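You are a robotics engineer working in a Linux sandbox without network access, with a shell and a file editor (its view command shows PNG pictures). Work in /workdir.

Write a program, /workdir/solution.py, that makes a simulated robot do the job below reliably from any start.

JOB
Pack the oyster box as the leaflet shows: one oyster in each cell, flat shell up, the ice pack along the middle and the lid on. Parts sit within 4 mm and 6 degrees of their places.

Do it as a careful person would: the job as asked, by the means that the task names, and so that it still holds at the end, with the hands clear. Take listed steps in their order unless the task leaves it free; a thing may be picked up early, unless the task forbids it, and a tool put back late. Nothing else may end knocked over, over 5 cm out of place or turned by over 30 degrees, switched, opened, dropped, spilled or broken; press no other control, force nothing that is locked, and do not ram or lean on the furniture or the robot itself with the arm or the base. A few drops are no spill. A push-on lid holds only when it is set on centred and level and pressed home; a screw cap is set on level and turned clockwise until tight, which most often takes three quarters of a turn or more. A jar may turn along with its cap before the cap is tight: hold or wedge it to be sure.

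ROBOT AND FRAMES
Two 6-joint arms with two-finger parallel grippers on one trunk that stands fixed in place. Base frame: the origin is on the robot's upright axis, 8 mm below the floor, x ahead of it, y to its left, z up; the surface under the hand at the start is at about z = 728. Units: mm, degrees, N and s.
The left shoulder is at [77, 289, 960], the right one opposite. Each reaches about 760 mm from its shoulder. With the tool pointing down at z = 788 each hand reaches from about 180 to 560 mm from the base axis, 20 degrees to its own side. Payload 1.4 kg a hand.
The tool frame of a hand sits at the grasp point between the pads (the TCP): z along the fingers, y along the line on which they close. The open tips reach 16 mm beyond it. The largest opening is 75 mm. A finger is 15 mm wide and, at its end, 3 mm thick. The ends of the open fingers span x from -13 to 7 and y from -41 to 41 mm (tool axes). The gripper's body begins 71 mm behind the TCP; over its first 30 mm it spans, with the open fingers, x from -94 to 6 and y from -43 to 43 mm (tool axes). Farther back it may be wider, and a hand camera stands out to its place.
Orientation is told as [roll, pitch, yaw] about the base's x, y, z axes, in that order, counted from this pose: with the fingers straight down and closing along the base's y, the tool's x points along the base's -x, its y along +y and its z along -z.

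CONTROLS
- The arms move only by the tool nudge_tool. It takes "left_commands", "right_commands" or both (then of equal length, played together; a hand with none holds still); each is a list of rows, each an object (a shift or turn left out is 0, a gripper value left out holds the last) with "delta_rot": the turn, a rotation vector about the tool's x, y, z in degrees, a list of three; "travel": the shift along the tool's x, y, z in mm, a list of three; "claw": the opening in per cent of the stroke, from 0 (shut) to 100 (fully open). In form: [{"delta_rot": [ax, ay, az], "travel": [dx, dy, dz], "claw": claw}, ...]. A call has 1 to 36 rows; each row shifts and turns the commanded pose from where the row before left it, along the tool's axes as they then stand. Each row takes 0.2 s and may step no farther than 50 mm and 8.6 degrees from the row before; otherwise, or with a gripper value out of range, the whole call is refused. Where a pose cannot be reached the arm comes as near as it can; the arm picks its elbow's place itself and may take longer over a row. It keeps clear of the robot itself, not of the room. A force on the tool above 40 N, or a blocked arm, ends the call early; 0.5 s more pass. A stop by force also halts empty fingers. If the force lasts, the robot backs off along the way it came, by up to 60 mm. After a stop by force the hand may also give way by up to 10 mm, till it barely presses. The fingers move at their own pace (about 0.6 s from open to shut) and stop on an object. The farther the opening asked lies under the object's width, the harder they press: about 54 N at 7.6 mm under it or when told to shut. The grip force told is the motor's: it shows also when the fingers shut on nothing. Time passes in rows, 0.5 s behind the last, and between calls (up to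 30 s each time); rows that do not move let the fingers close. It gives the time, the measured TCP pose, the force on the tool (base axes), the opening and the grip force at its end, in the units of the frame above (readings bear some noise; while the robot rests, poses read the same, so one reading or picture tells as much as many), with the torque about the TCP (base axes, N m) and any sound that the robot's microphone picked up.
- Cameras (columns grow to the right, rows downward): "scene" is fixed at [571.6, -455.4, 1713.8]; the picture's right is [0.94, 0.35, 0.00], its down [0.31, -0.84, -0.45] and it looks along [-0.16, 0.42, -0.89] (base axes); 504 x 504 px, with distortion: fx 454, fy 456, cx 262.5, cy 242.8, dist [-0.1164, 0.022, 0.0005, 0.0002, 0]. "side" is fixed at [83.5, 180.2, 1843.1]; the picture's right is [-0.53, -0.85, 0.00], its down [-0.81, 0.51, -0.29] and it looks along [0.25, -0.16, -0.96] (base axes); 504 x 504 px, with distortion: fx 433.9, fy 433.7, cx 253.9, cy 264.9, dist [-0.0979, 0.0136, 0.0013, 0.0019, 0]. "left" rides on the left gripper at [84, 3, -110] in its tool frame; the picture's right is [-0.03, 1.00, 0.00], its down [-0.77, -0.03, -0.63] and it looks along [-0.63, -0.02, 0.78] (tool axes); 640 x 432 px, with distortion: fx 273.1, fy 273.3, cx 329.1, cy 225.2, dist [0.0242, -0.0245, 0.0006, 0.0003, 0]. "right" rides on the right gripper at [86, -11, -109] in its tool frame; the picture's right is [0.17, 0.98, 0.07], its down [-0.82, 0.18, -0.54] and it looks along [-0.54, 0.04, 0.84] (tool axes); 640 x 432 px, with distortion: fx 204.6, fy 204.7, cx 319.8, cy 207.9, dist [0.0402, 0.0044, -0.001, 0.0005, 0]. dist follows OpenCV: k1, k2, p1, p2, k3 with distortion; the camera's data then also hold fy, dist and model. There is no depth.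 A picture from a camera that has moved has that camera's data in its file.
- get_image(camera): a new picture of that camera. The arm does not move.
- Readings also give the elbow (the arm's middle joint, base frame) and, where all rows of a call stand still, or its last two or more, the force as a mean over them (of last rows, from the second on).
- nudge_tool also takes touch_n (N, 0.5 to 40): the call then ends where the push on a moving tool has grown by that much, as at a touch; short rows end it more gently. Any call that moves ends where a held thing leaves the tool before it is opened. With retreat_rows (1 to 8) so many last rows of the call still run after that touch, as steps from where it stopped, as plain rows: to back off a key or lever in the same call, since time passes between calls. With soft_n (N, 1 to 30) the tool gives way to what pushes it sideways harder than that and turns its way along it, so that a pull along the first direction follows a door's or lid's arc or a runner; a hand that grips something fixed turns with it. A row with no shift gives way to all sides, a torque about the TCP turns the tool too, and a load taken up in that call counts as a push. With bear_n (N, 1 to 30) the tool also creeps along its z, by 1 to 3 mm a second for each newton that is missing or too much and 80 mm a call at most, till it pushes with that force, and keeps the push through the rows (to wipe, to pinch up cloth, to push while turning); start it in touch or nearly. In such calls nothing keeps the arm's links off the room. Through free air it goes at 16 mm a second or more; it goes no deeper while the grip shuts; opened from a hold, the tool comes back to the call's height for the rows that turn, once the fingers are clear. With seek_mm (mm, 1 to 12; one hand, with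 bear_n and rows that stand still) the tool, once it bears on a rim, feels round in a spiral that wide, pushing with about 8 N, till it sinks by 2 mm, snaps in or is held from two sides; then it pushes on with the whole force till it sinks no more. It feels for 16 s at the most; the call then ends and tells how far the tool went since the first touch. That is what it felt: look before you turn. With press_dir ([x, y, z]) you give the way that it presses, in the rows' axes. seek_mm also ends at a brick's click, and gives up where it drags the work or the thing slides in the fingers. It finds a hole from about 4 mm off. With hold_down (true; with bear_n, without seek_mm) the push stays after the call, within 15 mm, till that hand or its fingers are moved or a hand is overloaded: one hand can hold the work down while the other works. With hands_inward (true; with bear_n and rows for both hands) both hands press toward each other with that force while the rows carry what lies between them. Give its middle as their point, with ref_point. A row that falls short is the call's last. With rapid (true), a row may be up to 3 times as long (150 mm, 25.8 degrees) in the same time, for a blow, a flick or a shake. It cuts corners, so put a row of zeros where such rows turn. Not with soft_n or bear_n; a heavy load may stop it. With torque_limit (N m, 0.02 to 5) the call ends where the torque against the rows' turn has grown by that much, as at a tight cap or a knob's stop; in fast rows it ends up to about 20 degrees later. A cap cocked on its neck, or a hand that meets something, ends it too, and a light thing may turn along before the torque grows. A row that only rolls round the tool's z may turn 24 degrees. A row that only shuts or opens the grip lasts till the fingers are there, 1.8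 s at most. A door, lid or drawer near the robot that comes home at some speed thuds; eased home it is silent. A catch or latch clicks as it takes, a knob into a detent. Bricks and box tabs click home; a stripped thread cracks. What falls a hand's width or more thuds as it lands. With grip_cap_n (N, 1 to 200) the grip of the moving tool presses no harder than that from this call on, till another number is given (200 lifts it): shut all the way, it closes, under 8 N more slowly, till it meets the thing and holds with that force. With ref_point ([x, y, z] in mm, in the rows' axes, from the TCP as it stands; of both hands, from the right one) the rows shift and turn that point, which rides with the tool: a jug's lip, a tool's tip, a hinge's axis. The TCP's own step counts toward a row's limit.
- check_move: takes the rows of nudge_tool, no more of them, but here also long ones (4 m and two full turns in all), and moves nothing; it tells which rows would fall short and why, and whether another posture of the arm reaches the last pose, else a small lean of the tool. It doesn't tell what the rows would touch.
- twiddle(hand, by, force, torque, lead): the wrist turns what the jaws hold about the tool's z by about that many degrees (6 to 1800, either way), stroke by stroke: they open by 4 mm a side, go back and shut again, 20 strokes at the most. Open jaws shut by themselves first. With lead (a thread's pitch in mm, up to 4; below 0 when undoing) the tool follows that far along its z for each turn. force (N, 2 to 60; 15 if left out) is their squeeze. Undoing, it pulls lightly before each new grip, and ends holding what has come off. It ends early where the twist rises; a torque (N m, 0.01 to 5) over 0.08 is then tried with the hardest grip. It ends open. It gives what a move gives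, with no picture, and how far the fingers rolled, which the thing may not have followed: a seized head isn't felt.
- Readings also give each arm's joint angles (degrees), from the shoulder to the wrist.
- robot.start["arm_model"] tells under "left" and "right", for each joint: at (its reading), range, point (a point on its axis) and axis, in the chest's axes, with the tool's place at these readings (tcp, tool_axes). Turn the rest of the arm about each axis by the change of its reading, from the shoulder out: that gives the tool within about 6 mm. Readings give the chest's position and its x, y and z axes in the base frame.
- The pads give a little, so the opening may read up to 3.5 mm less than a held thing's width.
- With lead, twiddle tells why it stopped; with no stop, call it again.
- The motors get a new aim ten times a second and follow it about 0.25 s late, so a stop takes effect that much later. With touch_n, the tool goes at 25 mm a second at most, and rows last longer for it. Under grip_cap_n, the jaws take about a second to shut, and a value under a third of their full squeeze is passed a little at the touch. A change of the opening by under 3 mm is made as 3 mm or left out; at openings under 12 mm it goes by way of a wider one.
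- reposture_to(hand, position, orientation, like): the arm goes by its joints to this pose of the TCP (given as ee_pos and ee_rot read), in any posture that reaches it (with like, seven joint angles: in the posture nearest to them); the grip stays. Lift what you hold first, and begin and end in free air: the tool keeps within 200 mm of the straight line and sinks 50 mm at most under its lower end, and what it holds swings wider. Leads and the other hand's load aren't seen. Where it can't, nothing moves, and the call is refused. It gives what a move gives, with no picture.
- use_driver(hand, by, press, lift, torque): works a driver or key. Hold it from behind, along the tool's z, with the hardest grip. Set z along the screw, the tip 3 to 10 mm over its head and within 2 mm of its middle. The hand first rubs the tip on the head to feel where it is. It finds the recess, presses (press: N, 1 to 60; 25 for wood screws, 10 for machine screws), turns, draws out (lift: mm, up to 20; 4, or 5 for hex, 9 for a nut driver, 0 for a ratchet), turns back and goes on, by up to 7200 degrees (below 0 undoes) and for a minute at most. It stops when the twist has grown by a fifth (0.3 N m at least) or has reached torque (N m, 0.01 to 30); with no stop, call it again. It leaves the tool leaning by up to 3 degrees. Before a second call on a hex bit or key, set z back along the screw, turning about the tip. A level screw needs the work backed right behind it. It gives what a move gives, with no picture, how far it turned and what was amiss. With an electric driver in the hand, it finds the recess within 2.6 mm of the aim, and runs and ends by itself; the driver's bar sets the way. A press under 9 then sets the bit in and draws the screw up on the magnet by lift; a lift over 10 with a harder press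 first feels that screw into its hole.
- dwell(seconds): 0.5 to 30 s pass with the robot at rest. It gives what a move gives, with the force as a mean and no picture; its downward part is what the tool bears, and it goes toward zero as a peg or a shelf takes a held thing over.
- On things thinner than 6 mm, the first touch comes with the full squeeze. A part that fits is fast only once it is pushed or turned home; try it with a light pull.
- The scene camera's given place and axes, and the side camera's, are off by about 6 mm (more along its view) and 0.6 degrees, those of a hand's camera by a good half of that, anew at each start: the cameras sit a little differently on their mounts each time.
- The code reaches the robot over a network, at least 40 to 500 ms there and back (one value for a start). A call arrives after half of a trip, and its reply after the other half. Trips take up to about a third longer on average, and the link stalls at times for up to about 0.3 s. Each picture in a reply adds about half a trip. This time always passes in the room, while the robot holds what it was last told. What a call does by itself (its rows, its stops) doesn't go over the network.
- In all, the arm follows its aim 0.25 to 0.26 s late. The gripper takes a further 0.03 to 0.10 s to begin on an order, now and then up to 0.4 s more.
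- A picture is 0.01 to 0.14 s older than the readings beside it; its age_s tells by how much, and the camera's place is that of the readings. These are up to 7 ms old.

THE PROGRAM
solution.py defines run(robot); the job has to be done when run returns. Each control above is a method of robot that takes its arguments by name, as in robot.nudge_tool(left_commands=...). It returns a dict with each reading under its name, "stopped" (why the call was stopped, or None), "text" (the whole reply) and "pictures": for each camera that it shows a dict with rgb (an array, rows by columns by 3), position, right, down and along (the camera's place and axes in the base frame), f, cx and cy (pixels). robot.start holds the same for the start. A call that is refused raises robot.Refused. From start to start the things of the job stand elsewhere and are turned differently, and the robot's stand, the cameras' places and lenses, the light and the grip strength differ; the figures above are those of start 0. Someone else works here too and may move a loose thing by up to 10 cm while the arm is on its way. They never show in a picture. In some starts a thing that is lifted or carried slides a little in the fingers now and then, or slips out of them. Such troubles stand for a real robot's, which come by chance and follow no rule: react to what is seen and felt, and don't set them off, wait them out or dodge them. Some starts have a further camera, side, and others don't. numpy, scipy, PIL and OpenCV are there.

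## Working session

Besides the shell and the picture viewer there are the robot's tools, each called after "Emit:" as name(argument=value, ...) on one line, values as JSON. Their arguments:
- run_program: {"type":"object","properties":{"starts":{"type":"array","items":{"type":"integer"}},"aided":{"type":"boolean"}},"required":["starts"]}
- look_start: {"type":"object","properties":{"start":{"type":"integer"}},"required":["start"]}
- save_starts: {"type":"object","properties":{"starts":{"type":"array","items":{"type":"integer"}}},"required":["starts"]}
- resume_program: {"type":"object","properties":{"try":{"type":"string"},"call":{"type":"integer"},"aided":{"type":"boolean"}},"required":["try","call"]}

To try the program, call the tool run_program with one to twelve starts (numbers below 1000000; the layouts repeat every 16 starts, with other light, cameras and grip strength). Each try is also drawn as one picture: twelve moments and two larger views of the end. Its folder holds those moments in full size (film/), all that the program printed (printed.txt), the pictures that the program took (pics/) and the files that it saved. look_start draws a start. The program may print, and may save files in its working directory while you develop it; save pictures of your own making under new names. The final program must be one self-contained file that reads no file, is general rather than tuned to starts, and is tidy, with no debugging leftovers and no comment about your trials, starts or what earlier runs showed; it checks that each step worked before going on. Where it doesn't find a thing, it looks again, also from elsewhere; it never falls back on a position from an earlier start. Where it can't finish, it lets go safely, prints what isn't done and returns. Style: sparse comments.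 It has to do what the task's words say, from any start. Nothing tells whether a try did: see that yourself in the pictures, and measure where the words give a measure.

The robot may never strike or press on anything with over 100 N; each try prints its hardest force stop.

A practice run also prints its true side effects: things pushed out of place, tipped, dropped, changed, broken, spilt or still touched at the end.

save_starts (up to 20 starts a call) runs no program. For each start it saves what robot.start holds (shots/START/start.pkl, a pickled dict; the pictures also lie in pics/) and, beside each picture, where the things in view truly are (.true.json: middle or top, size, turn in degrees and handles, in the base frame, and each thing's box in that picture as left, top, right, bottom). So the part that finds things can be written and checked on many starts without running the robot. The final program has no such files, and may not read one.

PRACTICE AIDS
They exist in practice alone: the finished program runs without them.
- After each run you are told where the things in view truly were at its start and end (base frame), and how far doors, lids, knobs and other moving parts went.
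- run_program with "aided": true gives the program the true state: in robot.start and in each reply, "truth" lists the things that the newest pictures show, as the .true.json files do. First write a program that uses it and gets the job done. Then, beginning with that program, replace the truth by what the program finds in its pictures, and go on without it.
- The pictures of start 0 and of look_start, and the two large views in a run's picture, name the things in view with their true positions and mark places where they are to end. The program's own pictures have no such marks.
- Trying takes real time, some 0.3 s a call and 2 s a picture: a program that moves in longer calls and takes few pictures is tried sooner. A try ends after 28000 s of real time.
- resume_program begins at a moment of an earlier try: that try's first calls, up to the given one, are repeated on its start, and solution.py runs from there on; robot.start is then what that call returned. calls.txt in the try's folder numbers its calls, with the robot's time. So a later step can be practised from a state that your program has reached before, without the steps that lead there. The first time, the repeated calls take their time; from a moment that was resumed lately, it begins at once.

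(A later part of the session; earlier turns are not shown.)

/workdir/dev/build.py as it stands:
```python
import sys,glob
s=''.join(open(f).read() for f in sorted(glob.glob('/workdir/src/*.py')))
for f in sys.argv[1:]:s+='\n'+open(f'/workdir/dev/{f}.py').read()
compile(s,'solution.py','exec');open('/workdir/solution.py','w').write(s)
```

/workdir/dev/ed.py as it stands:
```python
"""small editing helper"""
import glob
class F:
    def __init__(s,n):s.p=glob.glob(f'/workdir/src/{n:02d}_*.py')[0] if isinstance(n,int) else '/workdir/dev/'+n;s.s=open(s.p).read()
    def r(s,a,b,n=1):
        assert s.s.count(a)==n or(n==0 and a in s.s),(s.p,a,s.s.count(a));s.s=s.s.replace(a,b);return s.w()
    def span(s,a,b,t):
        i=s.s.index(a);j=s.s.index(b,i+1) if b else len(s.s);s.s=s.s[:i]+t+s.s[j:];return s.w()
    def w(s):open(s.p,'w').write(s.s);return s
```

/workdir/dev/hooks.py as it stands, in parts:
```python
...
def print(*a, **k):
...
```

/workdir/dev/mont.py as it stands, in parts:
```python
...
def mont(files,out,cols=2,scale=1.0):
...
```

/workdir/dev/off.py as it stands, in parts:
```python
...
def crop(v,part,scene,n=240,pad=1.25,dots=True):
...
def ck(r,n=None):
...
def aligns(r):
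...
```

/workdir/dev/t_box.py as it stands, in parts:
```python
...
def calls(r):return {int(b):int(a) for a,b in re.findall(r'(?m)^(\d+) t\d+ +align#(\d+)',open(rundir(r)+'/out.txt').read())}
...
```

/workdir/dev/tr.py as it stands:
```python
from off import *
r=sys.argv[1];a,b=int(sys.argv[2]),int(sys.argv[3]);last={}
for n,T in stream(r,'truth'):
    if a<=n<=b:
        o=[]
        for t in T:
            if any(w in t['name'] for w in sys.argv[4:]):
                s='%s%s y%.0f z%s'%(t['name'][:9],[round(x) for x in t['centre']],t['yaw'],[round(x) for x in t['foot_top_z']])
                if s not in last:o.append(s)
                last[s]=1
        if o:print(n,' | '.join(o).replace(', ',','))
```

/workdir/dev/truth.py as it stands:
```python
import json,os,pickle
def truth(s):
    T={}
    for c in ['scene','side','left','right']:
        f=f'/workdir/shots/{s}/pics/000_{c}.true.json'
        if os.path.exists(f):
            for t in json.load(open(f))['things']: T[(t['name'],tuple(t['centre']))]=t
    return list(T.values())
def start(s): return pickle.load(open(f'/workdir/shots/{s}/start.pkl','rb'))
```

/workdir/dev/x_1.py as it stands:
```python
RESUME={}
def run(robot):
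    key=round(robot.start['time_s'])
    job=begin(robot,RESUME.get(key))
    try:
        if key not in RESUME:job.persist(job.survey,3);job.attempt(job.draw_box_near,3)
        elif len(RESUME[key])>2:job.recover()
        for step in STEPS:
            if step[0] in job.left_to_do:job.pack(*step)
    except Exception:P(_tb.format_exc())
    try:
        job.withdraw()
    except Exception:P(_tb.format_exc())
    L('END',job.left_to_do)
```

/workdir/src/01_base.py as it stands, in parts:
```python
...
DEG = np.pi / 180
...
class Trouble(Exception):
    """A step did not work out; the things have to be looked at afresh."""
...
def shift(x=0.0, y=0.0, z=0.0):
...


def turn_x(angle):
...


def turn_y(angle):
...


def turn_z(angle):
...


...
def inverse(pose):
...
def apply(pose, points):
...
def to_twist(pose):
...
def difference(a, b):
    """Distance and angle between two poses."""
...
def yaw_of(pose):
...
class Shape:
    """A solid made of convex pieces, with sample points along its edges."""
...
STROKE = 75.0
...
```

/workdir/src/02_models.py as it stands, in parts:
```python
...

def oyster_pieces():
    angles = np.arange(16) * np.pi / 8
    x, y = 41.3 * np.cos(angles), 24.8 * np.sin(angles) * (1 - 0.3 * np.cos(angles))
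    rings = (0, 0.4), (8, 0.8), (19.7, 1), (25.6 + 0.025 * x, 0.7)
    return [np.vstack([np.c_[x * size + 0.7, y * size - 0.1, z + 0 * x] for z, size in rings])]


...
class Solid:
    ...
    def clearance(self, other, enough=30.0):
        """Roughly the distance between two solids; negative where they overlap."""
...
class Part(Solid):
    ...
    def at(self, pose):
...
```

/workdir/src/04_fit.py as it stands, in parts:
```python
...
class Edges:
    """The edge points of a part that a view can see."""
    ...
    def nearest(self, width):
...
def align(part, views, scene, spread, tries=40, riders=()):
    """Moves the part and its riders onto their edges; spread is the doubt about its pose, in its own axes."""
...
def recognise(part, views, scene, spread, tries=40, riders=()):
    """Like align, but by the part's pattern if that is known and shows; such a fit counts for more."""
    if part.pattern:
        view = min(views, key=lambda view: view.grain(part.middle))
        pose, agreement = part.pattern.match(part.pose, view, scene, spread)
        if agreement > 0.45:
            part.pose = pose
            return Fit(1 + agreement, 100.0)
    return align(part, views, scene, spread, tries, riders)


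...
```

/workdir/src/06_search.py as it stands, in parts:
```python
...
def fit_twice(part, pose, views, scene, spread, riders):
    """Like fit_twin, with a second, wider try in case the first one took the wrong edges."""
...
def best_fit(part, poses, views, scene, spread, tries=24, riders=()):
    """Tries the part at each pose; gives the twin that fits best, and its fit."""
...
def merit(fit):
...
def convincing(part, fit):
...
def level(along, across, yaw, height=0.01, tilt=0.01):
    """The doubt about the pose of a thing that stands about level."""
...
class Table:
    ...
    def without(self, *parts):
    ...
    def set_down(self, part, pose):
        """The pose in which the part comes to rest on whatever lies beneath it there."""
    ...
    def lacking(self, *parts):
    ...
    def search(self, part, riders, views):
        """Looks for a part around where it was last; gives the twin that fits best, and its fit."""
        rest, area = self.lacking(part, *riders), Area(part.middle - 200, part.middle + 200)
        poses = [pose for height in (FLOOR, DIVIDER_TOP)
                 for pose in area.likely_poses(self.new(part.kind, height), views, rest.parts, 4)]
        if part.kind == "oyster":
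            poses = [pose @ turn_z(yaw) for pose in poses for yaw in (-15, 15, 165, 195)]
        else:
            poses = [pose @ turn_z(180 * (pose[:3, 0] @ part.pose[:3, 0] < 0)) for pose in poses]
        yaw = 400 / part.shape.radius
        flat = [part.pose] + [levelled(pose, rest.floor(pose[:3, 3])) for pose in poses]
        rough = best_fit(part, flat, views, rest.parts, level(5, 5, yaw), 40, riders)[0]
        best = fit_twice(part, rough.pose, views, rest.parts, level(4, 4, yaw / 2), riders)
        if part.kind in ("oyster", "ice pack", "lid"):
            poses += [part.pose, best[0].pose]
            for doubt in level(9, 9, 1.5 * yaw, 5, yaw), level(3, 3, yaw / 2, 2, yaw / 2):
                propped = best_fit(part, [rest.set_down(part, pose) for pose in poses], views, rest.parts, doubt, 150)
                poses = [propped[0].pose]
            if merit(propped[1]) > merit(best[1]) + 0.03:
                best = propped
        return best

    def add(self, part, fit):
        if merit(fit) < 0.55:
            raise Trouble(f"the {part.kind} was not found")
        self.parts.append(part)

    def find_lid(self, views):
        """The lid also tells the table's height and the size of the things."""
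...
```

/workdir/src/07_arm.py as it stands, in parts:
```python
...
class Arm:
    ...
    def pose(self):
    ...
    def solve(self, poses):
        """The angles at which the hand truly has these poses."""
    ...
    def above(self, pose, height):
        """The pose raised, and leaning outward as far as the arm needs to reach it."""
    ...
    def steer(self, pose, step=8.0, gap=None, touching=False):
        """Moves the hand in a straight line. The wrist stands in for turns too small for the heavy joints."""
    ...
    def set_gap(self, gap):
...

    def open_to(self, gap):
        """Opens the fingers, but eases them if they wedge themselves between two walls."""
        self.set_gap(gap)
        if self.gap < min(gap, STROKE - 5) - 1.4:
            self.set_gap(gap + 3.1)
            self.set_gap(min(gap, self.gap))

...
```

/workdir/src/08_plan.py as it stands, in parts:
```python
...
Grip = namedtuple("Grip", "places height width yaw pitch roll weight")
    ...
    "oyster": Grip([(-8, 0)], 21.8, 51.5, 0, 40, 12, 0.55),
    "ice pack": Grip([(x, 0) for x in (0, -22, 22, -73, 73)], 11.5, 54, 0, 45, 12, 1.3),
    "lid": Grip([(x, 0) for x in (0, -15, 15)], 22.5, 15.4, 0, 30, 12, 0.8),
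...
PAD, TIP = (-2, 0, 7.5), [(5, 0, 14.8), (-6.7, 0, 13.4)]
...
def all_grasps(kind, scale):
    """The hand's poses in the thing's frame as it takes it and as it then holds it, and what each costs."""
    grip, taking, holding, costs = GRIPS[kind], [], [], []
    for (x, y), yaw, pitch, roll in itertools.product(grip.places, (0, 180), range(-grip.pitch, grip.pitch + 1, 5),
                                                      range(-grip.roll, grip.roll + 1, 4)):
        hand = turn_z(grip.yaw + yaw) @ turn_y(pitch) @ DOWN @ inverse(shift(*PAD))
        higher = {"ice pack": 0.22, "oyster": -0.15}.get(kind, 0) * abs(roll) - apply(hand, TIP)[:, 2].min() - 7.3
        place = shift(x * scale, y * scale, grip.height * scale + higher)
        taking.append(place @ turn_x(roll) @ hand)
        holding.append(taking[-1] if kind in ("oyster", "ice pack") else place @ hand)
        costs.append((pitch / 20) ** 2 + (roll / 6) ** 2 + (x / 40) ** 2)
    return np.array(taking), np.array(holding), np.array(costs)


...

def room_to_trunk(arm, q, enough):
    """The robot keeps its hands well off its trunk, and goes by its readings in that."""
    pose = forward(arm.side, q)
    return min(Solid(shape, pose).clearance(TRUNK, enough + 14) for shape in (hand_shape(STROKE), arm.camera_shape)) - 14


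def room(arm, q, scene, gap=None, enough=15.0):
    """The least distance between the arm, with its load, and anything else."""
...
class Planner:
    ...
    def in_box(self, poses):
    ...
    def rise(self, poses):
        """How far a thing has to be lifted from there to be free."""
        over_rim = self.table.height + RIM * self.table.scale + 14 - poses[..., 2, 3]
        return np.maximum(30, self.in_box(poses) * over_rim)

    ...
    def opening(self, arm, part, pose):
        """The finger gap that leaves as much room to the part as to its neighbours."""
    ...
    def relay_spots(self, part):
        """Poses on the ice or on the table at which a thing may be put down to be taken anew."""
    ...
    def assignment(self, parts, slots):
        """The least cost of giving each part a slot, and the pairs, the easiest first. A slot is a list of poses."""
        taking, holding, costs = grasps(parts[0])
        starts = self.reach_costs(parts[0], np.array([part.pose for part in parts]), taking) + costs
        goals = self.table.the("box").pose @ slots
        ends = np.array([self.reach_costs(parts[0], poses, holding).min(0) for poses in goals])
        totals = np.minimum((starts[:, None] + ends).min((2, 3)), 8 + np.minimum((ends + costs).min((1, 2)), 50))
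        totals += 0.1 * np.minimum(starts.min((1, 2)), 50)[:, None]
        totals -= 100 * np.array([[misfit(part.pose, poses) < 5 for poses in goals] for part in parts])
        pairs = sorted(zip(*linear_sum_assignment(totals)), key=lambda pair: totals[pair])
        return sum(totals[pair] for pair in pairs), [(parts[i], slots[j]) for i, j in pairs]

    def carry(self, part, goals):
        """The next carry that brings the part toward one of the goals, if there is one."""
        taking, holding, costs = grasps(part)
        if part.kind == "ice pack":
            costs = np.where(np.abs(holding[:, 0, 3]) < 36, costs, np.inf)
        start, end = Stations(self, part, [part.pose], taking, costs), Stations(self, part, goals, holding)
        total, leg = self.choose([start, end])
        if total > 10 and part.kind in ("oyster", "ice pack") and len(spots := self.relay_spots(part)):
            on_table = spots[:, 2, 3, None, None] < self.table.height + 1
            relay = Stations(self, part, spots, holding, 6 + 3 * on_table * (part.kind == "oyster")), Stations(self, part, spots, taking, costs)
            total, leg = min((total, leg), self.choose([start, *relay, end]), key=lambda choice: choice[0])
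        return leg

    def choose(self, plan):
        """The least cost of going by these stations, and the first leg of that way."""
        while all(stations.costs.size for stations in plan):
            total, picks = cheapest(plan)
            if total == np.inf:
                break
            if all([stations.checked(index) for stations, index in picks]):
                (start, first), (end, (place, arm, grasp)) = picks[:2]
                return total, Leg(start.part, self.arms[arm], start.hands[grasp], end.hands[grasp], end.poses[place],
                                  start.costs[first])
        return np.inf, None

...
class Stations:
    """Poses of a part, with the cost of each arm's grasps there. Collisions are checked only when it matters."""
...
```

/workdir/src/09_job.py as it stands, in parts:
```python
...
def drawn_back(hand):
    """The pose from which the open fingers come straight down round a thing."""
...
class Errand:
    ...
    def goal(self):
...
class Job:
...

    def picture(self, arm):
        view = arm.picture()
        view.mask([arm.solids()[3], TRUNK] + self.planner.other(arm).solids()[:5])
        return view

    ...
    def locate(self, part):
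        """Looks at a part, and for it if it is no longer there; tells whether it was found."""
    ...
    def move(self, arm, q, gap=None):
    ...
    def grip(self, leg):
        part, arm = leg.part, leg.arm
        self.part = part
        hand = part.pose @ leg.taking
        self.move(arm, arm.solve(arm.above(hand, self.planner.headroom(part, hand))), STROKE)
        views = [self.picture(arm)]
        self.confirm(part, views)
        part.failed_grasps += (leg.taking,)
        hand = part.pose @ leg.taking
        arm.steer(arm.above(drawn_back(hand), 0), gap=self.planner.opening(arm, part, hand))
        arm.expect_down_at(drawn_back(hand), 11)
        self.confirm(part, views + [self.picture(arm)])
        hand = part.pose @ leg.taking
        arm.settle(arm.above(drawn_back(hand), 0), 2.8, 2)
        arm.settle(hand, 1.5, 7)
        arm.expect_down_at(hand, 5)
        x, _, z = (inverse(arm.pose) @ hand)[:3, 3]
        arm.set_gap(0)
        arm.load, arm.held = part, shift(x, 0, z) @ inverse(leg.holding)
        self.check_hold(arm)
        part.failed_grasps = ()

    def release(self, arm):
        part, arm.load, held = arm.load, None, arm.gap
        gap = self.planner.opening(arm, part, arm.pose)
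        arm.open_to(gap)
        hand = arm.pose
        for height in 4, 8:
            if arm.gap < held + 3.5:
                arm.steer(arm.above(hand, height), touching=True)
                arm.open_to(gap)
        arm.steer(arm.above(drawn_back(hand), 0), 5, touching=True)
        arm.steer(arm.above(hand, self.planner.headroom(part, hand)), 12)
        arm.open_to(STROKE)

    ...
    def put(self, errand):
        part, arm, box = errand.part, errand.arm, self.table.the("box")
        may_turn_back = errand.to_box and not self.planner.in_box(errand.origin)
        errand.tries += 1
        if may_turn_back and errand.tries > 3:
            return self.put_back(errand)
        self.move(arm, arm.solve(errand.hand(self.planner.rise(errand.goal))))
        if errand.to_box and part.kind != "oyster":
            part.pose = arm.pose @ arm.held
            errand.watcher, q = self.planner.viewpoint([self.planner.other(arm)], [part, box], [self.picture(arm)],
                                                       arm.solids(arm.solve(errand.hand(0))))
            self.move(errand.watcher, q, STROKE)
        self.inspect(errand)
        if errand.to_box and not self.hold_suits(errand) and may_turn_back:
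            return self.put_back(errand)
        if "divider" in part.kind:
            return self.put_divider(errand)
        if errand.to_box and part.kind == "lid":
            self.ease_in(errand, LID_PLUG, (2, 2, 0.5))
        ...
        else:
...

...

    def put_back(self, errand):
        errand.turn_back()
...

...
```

```bash
cd /workdir/dev; export OMP_NUM_THREADS=1 OPENBLAS_NUM_THREADS=1; cp -r ../src old/src_025; grep -h -A1 RELEASE ../runs/02[35]_*/out.txt | grep gap | awk '{printf "%.1f\n",$6-$4}' | sort -n | uniq -c | awk '{printf "%s:%s ",$2,$1}'; echo; grep -n "def levelled" -A4 ../src/01_base.py; grep -n "def yaw_of" -A3 ../src/01_base.py
python3 - <<'E'
from ed import F
f=F(7)
f.span("    def open_to(","    def picture(",'''    def loosen(self, gap):
        """Opens the fingers from a hold, short of wedging them between two walls; tells whether there was room."""
        held = self.gap
        self.set_gap(gap)
        if self.gap < min(gap, STROKE - 5) - 0.8:
            gap = self.gap - 0.7
            self.set_gap(0)
            if gap < held + 1.5:
                return False
            self.set_gap(gap)
        return True

''')
f=F(9)
f.span("    def release(","        arm.steer(arm.above(drawn_back(hand), 0), 5, touching",'''    def release(self, arm):
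        part, arm.load = arm.load, None
        gap = self.planner.opening(arm, part, arm.pose)
        for _ in range(3):
            if arm.loosen(gap):
                break
            arm.steer(arm.above(arm.pose, 3), touching=True)
        else:
            arm.set_gap(gap)
        hand = arm.pose
''')
f.r("arm.open_to(","arm.set_gap(",0)
f.r('''        self.move(arm, arm.solve(errand.hand(self.planner.rise(errand.goal))))
''','''        self.move(arm, arm.solve(errand.hand(self.planner.rise(errand.goal))))
        if overturned(errand.origin):
            return self.put_overturned(errand)
''')
f.r('''    def put_back(self''','''    def put_overturned(self, errand):
        errand.arm.steer(errand.hand(1), 4, touching=True)
        errand.part.pose = errand.goal
        self.release(errand.arm)
        errand.part.pose = self.table.lacking(errand.part).set_down(errand.part, errand.goal)
        if not self.locate(errand.part):
            raise Trouble("the oyster rolled away")

    def put_back(self''')
f=F(2)
f.r('''def oyster_pieces():
    angles = np.arange(16) * np.pi / 8
''','''def overturned(pose):
    return pose[..., 2, 2] < 0


def on_flat_shell(scale):
    """The pose of an overturned oyster in the frame of one that lies properly."""
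    return shift(z=OYSTER_TOP * scale) @ turn_x(180)


def oyster_pieces():
    angles = np.arange(16) * np.pi / 8
''')
f.r("(19.7, 1), (25.6 + 0.025 * x, 0.7)","(OYSTER_RIM, 1), (OYSTER_TOP + 0.025 * x, 0.7)")
f.r("CELLS = ","OYSTER_RIM, OYSTER_TOP = 19.7, 25.6\nCELLS = ")
F(4).r("    if part.pattern:\n","    if part.pattern and not overturned(part.pose):\n")
f=F(6)
f.span('''        if part.kind in ("oyster", "ice pack", "lid"):
            poses +=''',"    def add(self",'''        if part.kind in ("oyster", "ice pack", "lid"):
            poses += [part.pose, best[0].pose]
            for doubt in level(9, 9, 1.5 * yaw, 5, yaw), level(3, 3, yaw / 2, 2, yaw / 2):
                propped = best_fit(part, [rest.set_down(part, pose) for pose in poses], views, rest.parts, doubt, 150)
                poses = [propped[0].pose]
            if merit(propped[1]) > merit(best[1]) + 0.03 and (propped[1].share > 1 or not part.pattern):
                best = propped
        if part.pattern and best[1].share < 1:
            poses = [pose if overturned(pose) else pose @ on_flat_shell(self.scale) for pose in flat]
            rough = best_fit(part, poses, views, rest.parts, level(5, 5, yaw), 40)[0]
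            other = fit_twice(part, rough.pose, views, rest.parts, level(3, 3, yaw / 2, 1, 1), riders)
            best = max(best, other, key=lambda entry: merit(entry[1]))
        return best

''')
f=F(8)
f.r('''    "ice pack": Grip(''','''    "overturned oyster": Grip([(-8, 0)], 8.6, 51.5, 0, 45, 4, 0.55),
    "ice pack": Grip(''')
f.span("        taking.append(place @ turn_x(roll) @ hand)","def room_to_trunk",'''        if kind == "overturned oyster":
            place = inverse(on_flat_shell(scale)) @ place
        taking.append(place @ turn_x(roll) @ hand)
        holding.append(taking[-1] if "oyster" in kind or kind == "ice pack" else place @ hand)
        costs.append((pitch / 20) ** 2 + (roll / 6) ** 2 + (x / 40) ** 2)
    return np.array(taking), np.array(holding), np.array(costs)


def grasps(part):
    """Like all_grasps, but grasps like those that have just failed cost more."""
    taking, holding, costs = all_grasps("overturned oyster" if overturned(part.pose) else part.kind, part.scale)
    for failed in part.failed_grasps:
        costs = costs + [1.5 * (max(difference(pose, failed)) < 9) for pose in taking]
    return taking, holding, costs


''')
f.r('''{"ice pack": 0.22, "oyster": -0.15}.get(kind, 0)''','''{"ice pack": 0.22, "oyster": -0.15, "overturned oyster": 0.45}.get(kind, 0)''')
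f.r('''        higher = {"ice pack": 0.22, "oyster": -0.15, "overturned oyster": 0.45}.get(kind, 0) * abs(roll) - apply(hand, TIP)[:, 2].min() - 7.3
        place = shift(x * scale, y * scale, grip.height * scale + higher)
''','''        higher = {"ice pack": 0.22, "oyster": -0.15, "overturned oyster": 0.45}.get(kind, 0) * abs(roll)
        place = shift(x * scale, y * scale, grip.height * scale + higher - apply(hand, TIP)[:, 2].min() - 7.3)
''')
f.r("self.table.scale + 14 - poses[..., 2, 3]\n","self.table.scale + 14 - poses[..., 2, 3] + OYSTER_TOP * overturned(poses)\n")
f.r("        taking, holding, costs = grasps(parts[0])\n","        taking, holding, costs = all_grasps(parts[0].kind, self.table.scale)\n")
f.r('''        totals += 0.1 * np.minimum(starts.min((1, 2)), 50)[:, None]
''','''        in_the_way = np.array([self.in_box(part.pose) for part in parts])
        totals += (0.1 * np.minimum(starts.min((1, 2)), 50) - 100 * in_the_way)[:, None]
''')
f.span("    def carry(","    def choose(",'''    def upending(self, oyster, hands):
        """The stations at which an oyster, stood on one end and let go, tips onto its cupped shell."""
        stands = [shift(42 * end * oyster.scale) @ turn_y(tilt * end) @ shift(*-oyster.scale * np.r_[42 * end, 0, OYSTER_RIM])
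                  for end in (1, -1) for tilt in (75, 84)]
        poses = (self.relay_spots(oyster)[:400, None] @ stands).reshape(-1, 4, 4)
        slant = np.arccos(-poses[:, 2, :3] @ hands[:, :3, 2].T) / DEG
        costs = np.where(slant < 61, (slant / 30) ** 2 - 12 * poses[:, 2, 2, None], np.inf)
        return Stations(self, oyster, poses, hands, costs[:, None])

    def carry(self, part, goals):
        """The next carry that brings the part toward one of the goals, if there is one."""
        taking, holding, costs = grasps(part)
        if part.kind == "ice pack":
            costs = np.where(np.abs(holding[:, 0, 3]) < 36, costs, np.inf)
        start = Stations(self, part, [part.pose], taking, costs)
        end = self.upending(part, holding) if overturned(part.pose) else Stations(self, part, goals, holding)
        total, leg = self.choose([start, end])
        if total > 10 and part.kind in ("oyster", "ice pack") and len(spots := self.relay_spots(part)):
            detour = 6 + 3 * (part.kind == "oyster") * (spots[:, 2, 3, None, None] < self.table.height + 1)
            if overturned(part.pose):
                spots = spots @ on_flat_shell(part.scale)
            relay = Stations(self, part, spots, holding, detour), Stations(self, part, spots, taking, costs)
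            total, leg = min((total, leg), self.choose([start, *relay, end]), key=lambda choice: choice[0])
        return leg

''')
E
cat > t_flip.py <<'E'
from off import *
r='025_start61';j=ck(r,197);tb=j.table;p=j.part
for a in j.arms:a.load=None;a.q=a.aim=a.home;a.reply['%s_finger_gap'%a.side]=75
A={n:(a,V) for n,a,b,V,sc,sp in aligns(r) if n in(48,50,53,55,57,59,62,69)}
for n in(53,57,62,69,48):
    p.pose=shift(370,110,tb.height)@turn_z(100);t=time.time()
    tw,fit=tb.search(p,[],A[n][1]);print(n,tw.middle,round(yaw_of(tw.pose)),tw.pose[2,2].round(2),'%.2f %.0f'%fit,'%.0f s'%(time.time()-t))
p.pose=tw.pose;ims=[]
for n in(48,50,59,69):
    t2,fit=fit_twice(p,p.pose,A[n][1],tb.without(p),level(4,3,3,.3),[]);print(n,t2.middle,fit);ims.append(crop(A[n][1][0],t2,tb.without(p),300,1.2))
mont(ims,'/workdir/v/a.png',4)
t=time.time();l=j.planner.carry(p,None);print(l.arm.side,to_twist(l.goal),l.goal[2,2],np.arccos(-(p.pose@l.taking)[2,2])/DEG,np.arccos(-(l.goal@l.holding)[2,2])/DEG,'%.0f s'%(time.time()-t))
E
timeout 550 python3 t_flip.py
```

```text
-3.6:1 -1.6:1 -0.6:7 -0.5:4 -0.4:23 -0.3:10 -0.2:17 -0.1:24 0.0:25 0.1:12 0.2:24 0.3:6 0.4:7 0.5:2 0.6:2 
93:def levelled(pose, height):
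94-    return shift(*pose[:2, 3], height) @ turn_z(yaw_of(pose))
95-
96-
97-def unit(vectors):
89:def yaw_of(pose):
90-    return np.arctan2(pose[1, 0], pose[0, 0]) / DEG
91-
92-
53 [391.43 124.39 735.3 ] 147 -1.0 0.84 119 35 s
57 [391.35 124.33 735.21] 148 -1.0 0.85 308 39 s
62 [391.22 125.1  733.87] 149 -1.0 0.83 112 38 s
69 [440.53 -65.76 743.62] 39 1.0 1.81 100 36 s
48 [387.81 118.02 733.32] 132 1.0 0.83 97 38 s
48 [388.03 118.11 733.19] Fit(share=0.8425494481791167, length=96.81045372270299)
50 [384.21 119.29 733.3 ] Fit(share=0.2695361377962311, length=35.55421270693478)
59 [388.26 120.05 733.32] Fit(share=0.537000942894849, length=49.693376668835285)
69 [391.87 118.37 733.1 ] Fit(share=0.5967795783926648, length=91.81836624382431)Traceback (most recent call last):
  File "/workdir/dev/t_flip.py", line 12, in <module>
    t=time.time();l=j.planner.carry(p,None);print(l.arm.side,to_twist(l.goal),l.goal[2,2],np.arccos(-(p.pose@l.taking)[2,2])/DEG,np.arccos(-(l.goal@l.holding)[2,2])/DEG,'%.0f s'%(time.time()-t))
                    ~~~~~~~~~~~~~~~^^^^^^^^
  File "/workdir/src/08_plan.py", line 229, in carry
    end = self.upending(part, holding) if overturned(part.pose) else Stations(self, part, goals, holding)
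                                                                     ~~~~~~~~^^^^^^^^^^^^^^^^^^^^^^^^^^^^
  File "/workdir/src/08_plan.py", line 324, in __init__
    self.part, self.poses, self.hands, self.done = part, np.reshape(poses, (-1, 4, 4)), hands, set()
                                                         ~~~~~~~~~~^^^^^^^^^^^^^^^^^^^
    return _wrapfunc(a, 'reshape', shape, order=order)
    return _wrapit(obj, method, *args, **kwds)
    result = getattr(arr, method)(*args, **kwds)
ValueError: cannot reshape array of size 1 into shape (4,4)
```

View /workdir/v/a.png

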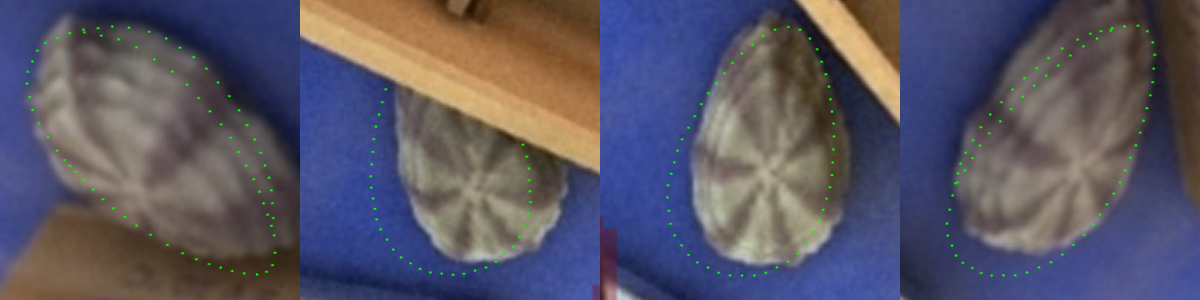

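```bash
cd /workdir/dev; export OMP_NUM_THREADS=1 OPENBLAS_NUM_THREADS=1; grep "SEARCH oyster" ../runs/02[0-5]_*/out.txt | grep -v 025_start61 | awk '{printf "%s ", $(NF-1)}'; echo; cat > t_flip2.py <<'E'
from off import *
r='025_start61';j=ck(r,197);tb=j.table;p=j.part;k=tb.scale
V=[v for n,a,b,VV,sc,sp in aligns(r) if n in(48,50,57,59,64,66,69) for v in VV]
sc=tb.without(p);P0=shift(391.3,124,tb.height)@turn_z(147)@on_flat_shell(k)
def shape(th):
    an=np.arange(16)*np.pi/8;x,y=41.3*np.cos(an),24.8*np.sin(an)*(1-.3*np.cos(an))
    rings=(0,th[0],th[1]),(th[4],th[2],th[3]),(th[5],1,0),(25.6+.025*x,th[6],0)
    return Shape([k*np.vstack([np.c_[x*s+.7+d,y*s-.1,z+0*x] for z,s,d in rings])],4)
def score(th,show=False):
    q=p.at(P0);q.shape=shape(th);tot=0;L=0;ims=[];align(q,V,sc,level(2,2,2,.3,1),1);P=q.pose;F=[]
    for v in V:
        q.pose=P;F.append(align(q,[v],sc,level(1,1,.3,.5),1).share);e=Edges(v,q,sc).search(4);vo=e.nearest(1.5)[1]
        tot+=(np.minimum(2*vo,1)*e.length)[e.outline].sum();L+=e.length[e.outline].sum()
        if show:ims.append(crop(v,q,sc,210,1.2))
    if show:mont(ims[:12],'/workdir/v/a.png',6);print(np.array(F),to_twist(inverse(P0)@P))
    return tot/L
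th=np.array([.4,0,.8,0,8,19.7,.7]);st=np.array([.06,2,.04,1.5,1.5,1,.06]);best=score(th);print(best)
for it in range(4):
    for i in range(7):
        for s in(1,-1):
            t=th.copy();t[i]+=s*st[i];b=score(t)
            if b>best+.002:th,best=t,b;break
    print(th,best)
score(th,True)
E
timeout 550 python3 t_flip2.py
```

```text
1.96 1.90 1.91 1.95 1.92 1.92 1.88 1.91 1.94 1.94 1.94 1.95 1.94 1.92 1.94 0.95 1.95 1.95 1.94 1.95 1.92 
0.6358226656450527
[ 0.4 -2.   0.8  0.   6.5 20.7  0.7] 0.6474621403760352
[ 0.4  -2.    0.76  0.    6.5  20.7   0.7 ] 0.6598093608576662
[ 0.4  -2.    0.76  0.    6.5  20.7   0.7 ] 0.6598093608576662
[ 0.4  -2.    0.76  0.    6.5  20.7   0.7 ] 0.6598093608576662
[0.84 0.81 0.9  0.82 0.86 0.77 0.89 0.84 0.8  0.72 0.91 0.8  0.87 0.79 0.82 0.88 0.65] [ 0.28 -0.47 -1.32 -2.79  1.73 -2.  ]
```

View /workdir/v/a.png

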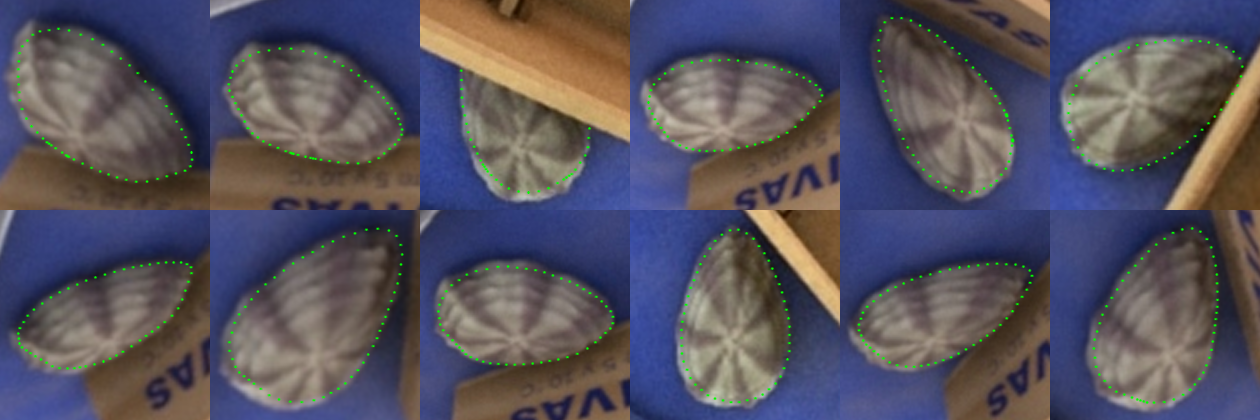

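```bash
cd /workdir/dev; export OMP_NUM_THREADS=1 OPENBLAS_NUM_THREADS=1; grep -c "def overlaps" ../src/02_models.py; python3 - <<'E'
from ed import F
F(2).r('''        return least


class Part''','''        return least

    def overlaps(self, other):
        return self.clearance(other) < -4 or self.shape is other.shape and np.linalg.norm(self.middle - other.middle) < 15


class Part''')
f=F(6)
f.r("all(twin.clearance(other) > -4 for other in scene)","not any(map(twin.overlaps, scene))")
f.r("all(part.clearance(other) > -4 for other in self.parts)","not any(map(part.overlaps, self.parts))")
f.r('''            best = max(best, other, key=lambda entry: merit(entry[1]))
''','''            if merit(other[1]) > merit(best[1]) - 0.03:
                best = other
''')
F(4).r('''        return np.maximum(1.3, {"oyster": 2.2, "ice pack": 0.9 * millimetre}.get(self.part.kind, 0))''','''        pixels, millimetres = {"oyster": (2.2, 1.3), "ice pack": (1.3, 0.9)}.get(self.part.kind, (1.3, 0))
        return np.maximum(pixels, millimetres * millimetre)''')
F(9).r("        for least in (0.85, 0.8, 0.72):","        for least in (1, 1, 0.72) if part.pattern else (0.85, 0.8, 0.72):")
E
sed -i 's/for n in(53,57,62,69,48)/for n in(69,48,57)/' t_flip.py; timeout 570 python3 t_flip.py
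```

```text
0
69 [390.76 125.55 732.84] 143 -1.0 0.77 82 33 s
48 [385.2  126.81 732.87] 137 -1.0 0.83 96 33 s
57 [391.35 124.33 735.21] 148 -1.0 0.85 308 35 s
48 [393.06 124.14 735.16] Fit(share=0.8357510627835925, length=97.07593245417314)
50 [390.61 126.77 735.19] Fit(share=0.8427166433753305, length=27.12170170630236)
59 [391.47 124.67 735.18] Fit(share=0.7296120078068868, length=47.69865553311656)
69 [388.07 124.76 735.28] Fit(share=0.7509553940859505, length=84.44850947871082)
left [ 300.    -40.    755.29   90.   -155.88   -0.  ] -1.0 5.976194535950652 4.999999999999992 21 s
```

```bash
cd /workdir/dev; python3 - <<'E'
from ed import F
F(6).r('(0.62 if part.kind == "box" else 0.72)','(0.62 if part.kind == "box" or overturned(part.pose) else 0.72)')
F(9).r("(1, 1, 0.72) if part.pattern else (0.85, 0.8, 0.72)","(1, 1, 0) if part.pattern else (0.85, 0.8, 0)").r("if fit.share > least and convincing(part, fit):","if fit.share > least and convincing(twin, fit):")
E
cat > rs.sh <<'E'
#!/bin/bash
# rs.sh run call [1] : build for a resume
T=$(grep "^$2 " /workdir/runs/$1/calls.txt | awk '{print int($2)}'); cd /workdir/dev
python3 - <<P
from ed import F
F('x_1.py').span("RESUME={","\ndef run","RESUME={t:('$1',$2,$3) for t in range($T-2,$T+4)}")
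P
head -1 x_1.py; ls ../runs/$1/ck_$2.pkl; python3 build.py hooks x_1 $4
E
chmod +x rs.sh; ./rs.sh 025_start61 197 1
```

```text
RESUME={t:('025_start61',197,1) for t in range(512-2,512+4)}
../runs/025_start61/ck_197.pkl
```

Emit:
resume_program(try="025_start61", call=197, aided=true)

```text
start 61: the program ran to its end; ended at 5261 s after 724 calls; force stops 0; side effects: none; picture: runs/027_start61/film.png
truly, at the start (base frame, mm): oyster box middle [306.0, 250.0, 754.0], turned 8.0 degrees; long divider middle [317.0, 570.0, 740.0], turned -80.0 degrees; short divider middle [371.0, 572.0, 748.0], turned 103.0 degrees; short divider middle [405.0, 580.0, 748.0], turned 103.0 degrees; cupped oyster middle [399.0, -18.0, 743.0], turned -68.0 degrees; cupped oyster middle [440.0, -67.0, 743.0], turned 129.0 degrees; cupped oyster middle [471.0, -123.0, 743.0], turned -57.0 degrees; cupped oyster middle [309.0, -21.0, 743.0], turned -107.0 degrees; cupped oyster middle [342.0, -105.0, 743.0], turned 27.0 degrees; cupped oyster middle [350.0, -201.0, 743.0], turned 99.0 degrees; ice pack middle [565.0, -28.0, 730.0], turned 95.0 degrees; box lid middle [171.0, 579.0, 735.0], turned -81.0 degrees; divider block middle [371.0, 572.0, 731.0], turned -77.0 degrees; ice pan middle [385.0, -90.0, 730.0], turned -68.0 degrees; leaflet middle [668.0, 237.0, 845.0], turned -72.0 degrees
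truly, at the end (base frame, mm): oyster box middle [302.0, 248.0, 754.0], turned 9.0 degrees; long divider middle [302.0, 248.0, 745.0], turned -171.0 degrees; short divider middle [264.0, 242.0, 745.0], turned -81.0 degrees; short divider middle [340.0, 254.0, 745.0], turned -81.0 degrees; cupped oyster middle [373.0, 310.0, 738.0], turned 9.0 degrees; cupped oyster middle [294.0, 297.0, 738.0], turned 10.0 degrees; cupped oyster middle [232.0, 187.0, 738.0], turned 9.0 degrees; cupped oyster middle [408.0, -50.0, 750.0], turned -154.0 degrees; cupped oyster middle [387.0, 212.0, 738.0], turned 11.0 degrees; cupped oyster middle [309.0, 201.0, 738.0], turned 11.0 degrees; ice pack middle [565.0, -28.0, 730.0], turned 95.0 degrees; box lid middle [171.0, 579.0, 735.0], turned -81.0 degrees; divider block middle [370.0, 572.0, 731.0], turned -77.0 degrees; yellow gift tin middle [571.0, -703.0, 732.0], turned 33.0 degrees
truly, parts that move: blue gift box left inner wall turns from 90 (shut) to 0 (open) degrees: 0 at the start, 0 to 0 on the way, 0 at the end
Trying again: the left arm was stopped: stopped in row 12 (left hand): the held thing left the tool; the commanded pose is now the measured one.
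Trying again: the oyster rolled away.
Trying again: no hand can bring the oyster to its place.
Trying again: no hand can bring the oyster to its place.
Trying again: the oyster was not found.
Trying again: no hand can bring the oyster to its place.
Trying again: the oyster is not where it was.
Trying again: the oyster is not where it was.
Trying again: the oyster was not found.
Trying again: the oyster is not where it was.
Trying again: the oyster was not found.
Trying again: the oyster was not found.
Trying again: the oyster was not found.
Trying again: the oyster was not found.
Trying again: the oyster was not found.
Trying again: no hand can bring the oyster to its place.
Trying again: no hand can bring the oyster to its place.
Trying again: the oyster was not found.
```

```bash
cd /workdir/dev; export OMP_NUM_THREADS=1; cat > sh.sh <<'E'
#!/bin/bash
awk -v a=$2 -v b=$3 '$1+0>=a && $1+0<=b' /workdir/runs/$1/out.txt | grep "GRIP\|SAY\|SEARCH\|RELEASE" | grep -v "SEARCH box" | sed -E 's/ t[0-9]+ +/ /; s/ +/ /g; s/Trying again: //; s/oyster/oy/g; s/\. / /g; s/\.\]/]/g' | cut -c1-70 | paste -sd';'
E
chmod +x sh.sh; ./sh.sh 027_start61 197 400; python3 tr.py 027_start61 197 400 "cupped" | sed 's/cupped oy//g' | cut -c1-200 | head -14;  ./sh.sh 027_start61 401 560 | cut -c1-900
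```

```text
207 SEARCH oy [386 126 746] 0.88 96;211 SEARCH oy [392 127 746] 0.82 162;215 SEARCH oy [391 125 744] 0.82 234;215 GRIP left oy [ 343 -106 731] x-8 p-10 r4 to [388 212 727];239 RELEASE [ 1.3 0.4 0.1 -0.1 0 0.3];244 GRIP left oy [399 -18 731] x-8 p-10 r-4 to [374 311 726];260 RELEASE [-0.5 -0.6 -1.5 -0.3 -0.7 0.2];265 GRIP right oy [ 472 -123 731] x-8 p-25 r8 to [235 187 725];288 RELEASE [ 0.2 -0.8 1.8 1.5 0.4 0.3];293 GRIP left oy [441 -67 731] x-8 p-10 r-4 to [292 297 726];316 RELEASE [0.7 0.8 0.1 2 3 0.5];321 GRIP left oy [391 125 744] x-8 p-5 r0 to [400 20 755];335 SAY the left arm was stopped: stopped in row 12 (left hand): the h;346 SEARCH oy [405 117 749] 0.87 109;350 SEARCH oy [407 118 747] 0.91 213;354 SEARCH oy [402 117 748] 0.81 334;354 GRIP left oy [402 117 748] x-8 p-5 r0 to [400 20 755];371 RELEASE [ 1.4 -1 -2.9 -0.1 0.1 -0 ];381 SEARCH oy [398 23 756] 0.76 94;386 SEARCH oy [399 23 757] 0.82 203;390 SEARCH oy [398 23 758] 0.86 323;390 GRIP right oy [398 23 758] x-8 p45 r-0 to [374 -30 765]
200 [399,-18,743] y-68 z[731,756] | [440,-67,743] y129 z[731,756] | [471,-123,743] y-57 z[731,756] | [391,123,734] y57 z[721,746] | [342,-105,743] y27 z[731,756] | [350,-201,743] y99 z[731,756]
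229 [386,213,814] y10 z[801,826]
232 [387,212,753] y9 z[740,766]
235 [389,215,740] y10 z[726,754]
239 [388,213,739] y11 z[726,753]
244 [389,213,738] y12 z[726,751]
254 [371,311,812] y10 z[800,825]
257 [373,310,754] y9 z[741,766]
260 [373,310,738] y9 z[726,751]
275 [233,187,810] y10 z[797,823]
278 [231,184,748] y9 z[734,762]
284 [234,191,739] y8 z[725,752]
288 [232,187,741] y9 z[727,754]
293 [232,187,738] y9 z[726,751] | [387,212,738] y11 z[726,751]
402 RELEASE [-4.9 -2.4 4.1 0.3 -1.1 -0.3];410 SEARCH oy [423 -43 754] 0.60 104;414 SEARCH oy [417 -43 731] 0.54 250;418 SEARCH oy [407 -49 756] 0.52 389;418 SAY the oy rolled away.;430 SEARCH oy [410 -53 755] 0.48 127;434 SEARCH oy [411 -54 755] 0.47 222;438 SEARCH oy [412 -45 731] 0.51 342;442 SEARCH oy [409 -45 732] 1.74 100;442 GRIP right oy [ 351 -202 731] x-8 p0 r0 to [300 -40 731];459 RELEASE [ 0.4 -0.4 -0.5 0.4 0 -0.2];464 GRIP left oy [300 -40 731] x-8 p0 r0 to [310 199 726];484 RELEASE [-0.7 0.1 0 0.3 0.1 -0.2];489 SAY no hand can bring the oy to its place.;500 SEARCH oy [412 -50 757] 0.65 94;505 SEARCH oy [415 -42 731] 1.62 100;505 SAY no hand can bring the oy to its place.;516 SEARCH oy [414 -45 731] 0.64 121;520 SEARCH oy [414 -45 731] 0.65 228;524 SEARCH oy [409 -53 759] 0.60 360;529 SEARCH oy [412 -56 755] 0.68 94;534 SEARCH oy [413 -46 731] 0.55 222;538 SEARCH oy [401 -44 
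```

```bash
cd /workdir; ls; ls dev dev/src src 2>/dev/null; cat dev/x_1.py; wc -l solution.py
```

```text
dev
pics
runs
shots
solution.py
src
start0
v
dev:
al.py
ba.py
ba2.py
ba3.py
ba4.py
base.py
bt.py
build.py
bv.py
cal_chk.py
dr.py
e1.py
e2.py
e3.py
e4.py
e5.py
ed.py
fo.py
fr.py
fr2.py
fr3.py
geo0.py
geo1.py
hooks.py
ip.py
kf.py
kf_data.py
kin.py
ld.py
ld2.py
ld3.py
ld4.py
ld5.py
lg.sh
mont.py
mv.py
mv2.py
off.py
old
oy1.py
oy2.py
oy3.py
oy4.py
pl.py
res.py
res2.py
rim.py
rs.sh
sc.py
sh.sh
shapefit.py
sl.py
sy.sh
t61.py
t_all.py
t_box.py
t_cal.py
t_cap.py
t_col.py
t_div.py
t_drop.py
t_far.py
t_find.py
t_find2.py
t_flip.py
t_flip2.py
t_ice.py
t_lid.py
t_o3.py
t_o4.py
t_oy.py
t_oy2.py
t_pat.py
t_pat2.py
t_pat3.py
t_plan.py
t_plan2.py
t_rank.py
t_rest.py
t_s.py
t_z.py
t_z2.py
top.py
tp.sh
tr.py
truth.py
x_1.py
x_2.py
x_3.py
x_4.py
x_fric.py
x_survey.py
zf.py

src:
01_base.py
02_models.py
03_view.py
04_fit.py
05_calibrate.py
06_search.py
07_arm.py
08_plan.py
09_job.py
RESUME={t:('025_start61',197,1) for t in range(512-2,512+4)}
def run(robot):
    key=round(robot.start['time_s'])
    job=begin(robot,RESUME.get(key))
    try:
        if key not in RESUME:job.persist(job.survey,3);job.attempt(job.draw_box_near,3)
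        elif len(RESUME[key])>2:job.recover()
        for step in STEPS:
            if step[0] in job.left_to_do:job.pack(*step)
    except Exception:P(_tb.format_exc())
    try:
        job.withdraw()
    except Exception:P(_tb.format_exc())
    L('END',job.left_to_do)
2317 solution.py
```

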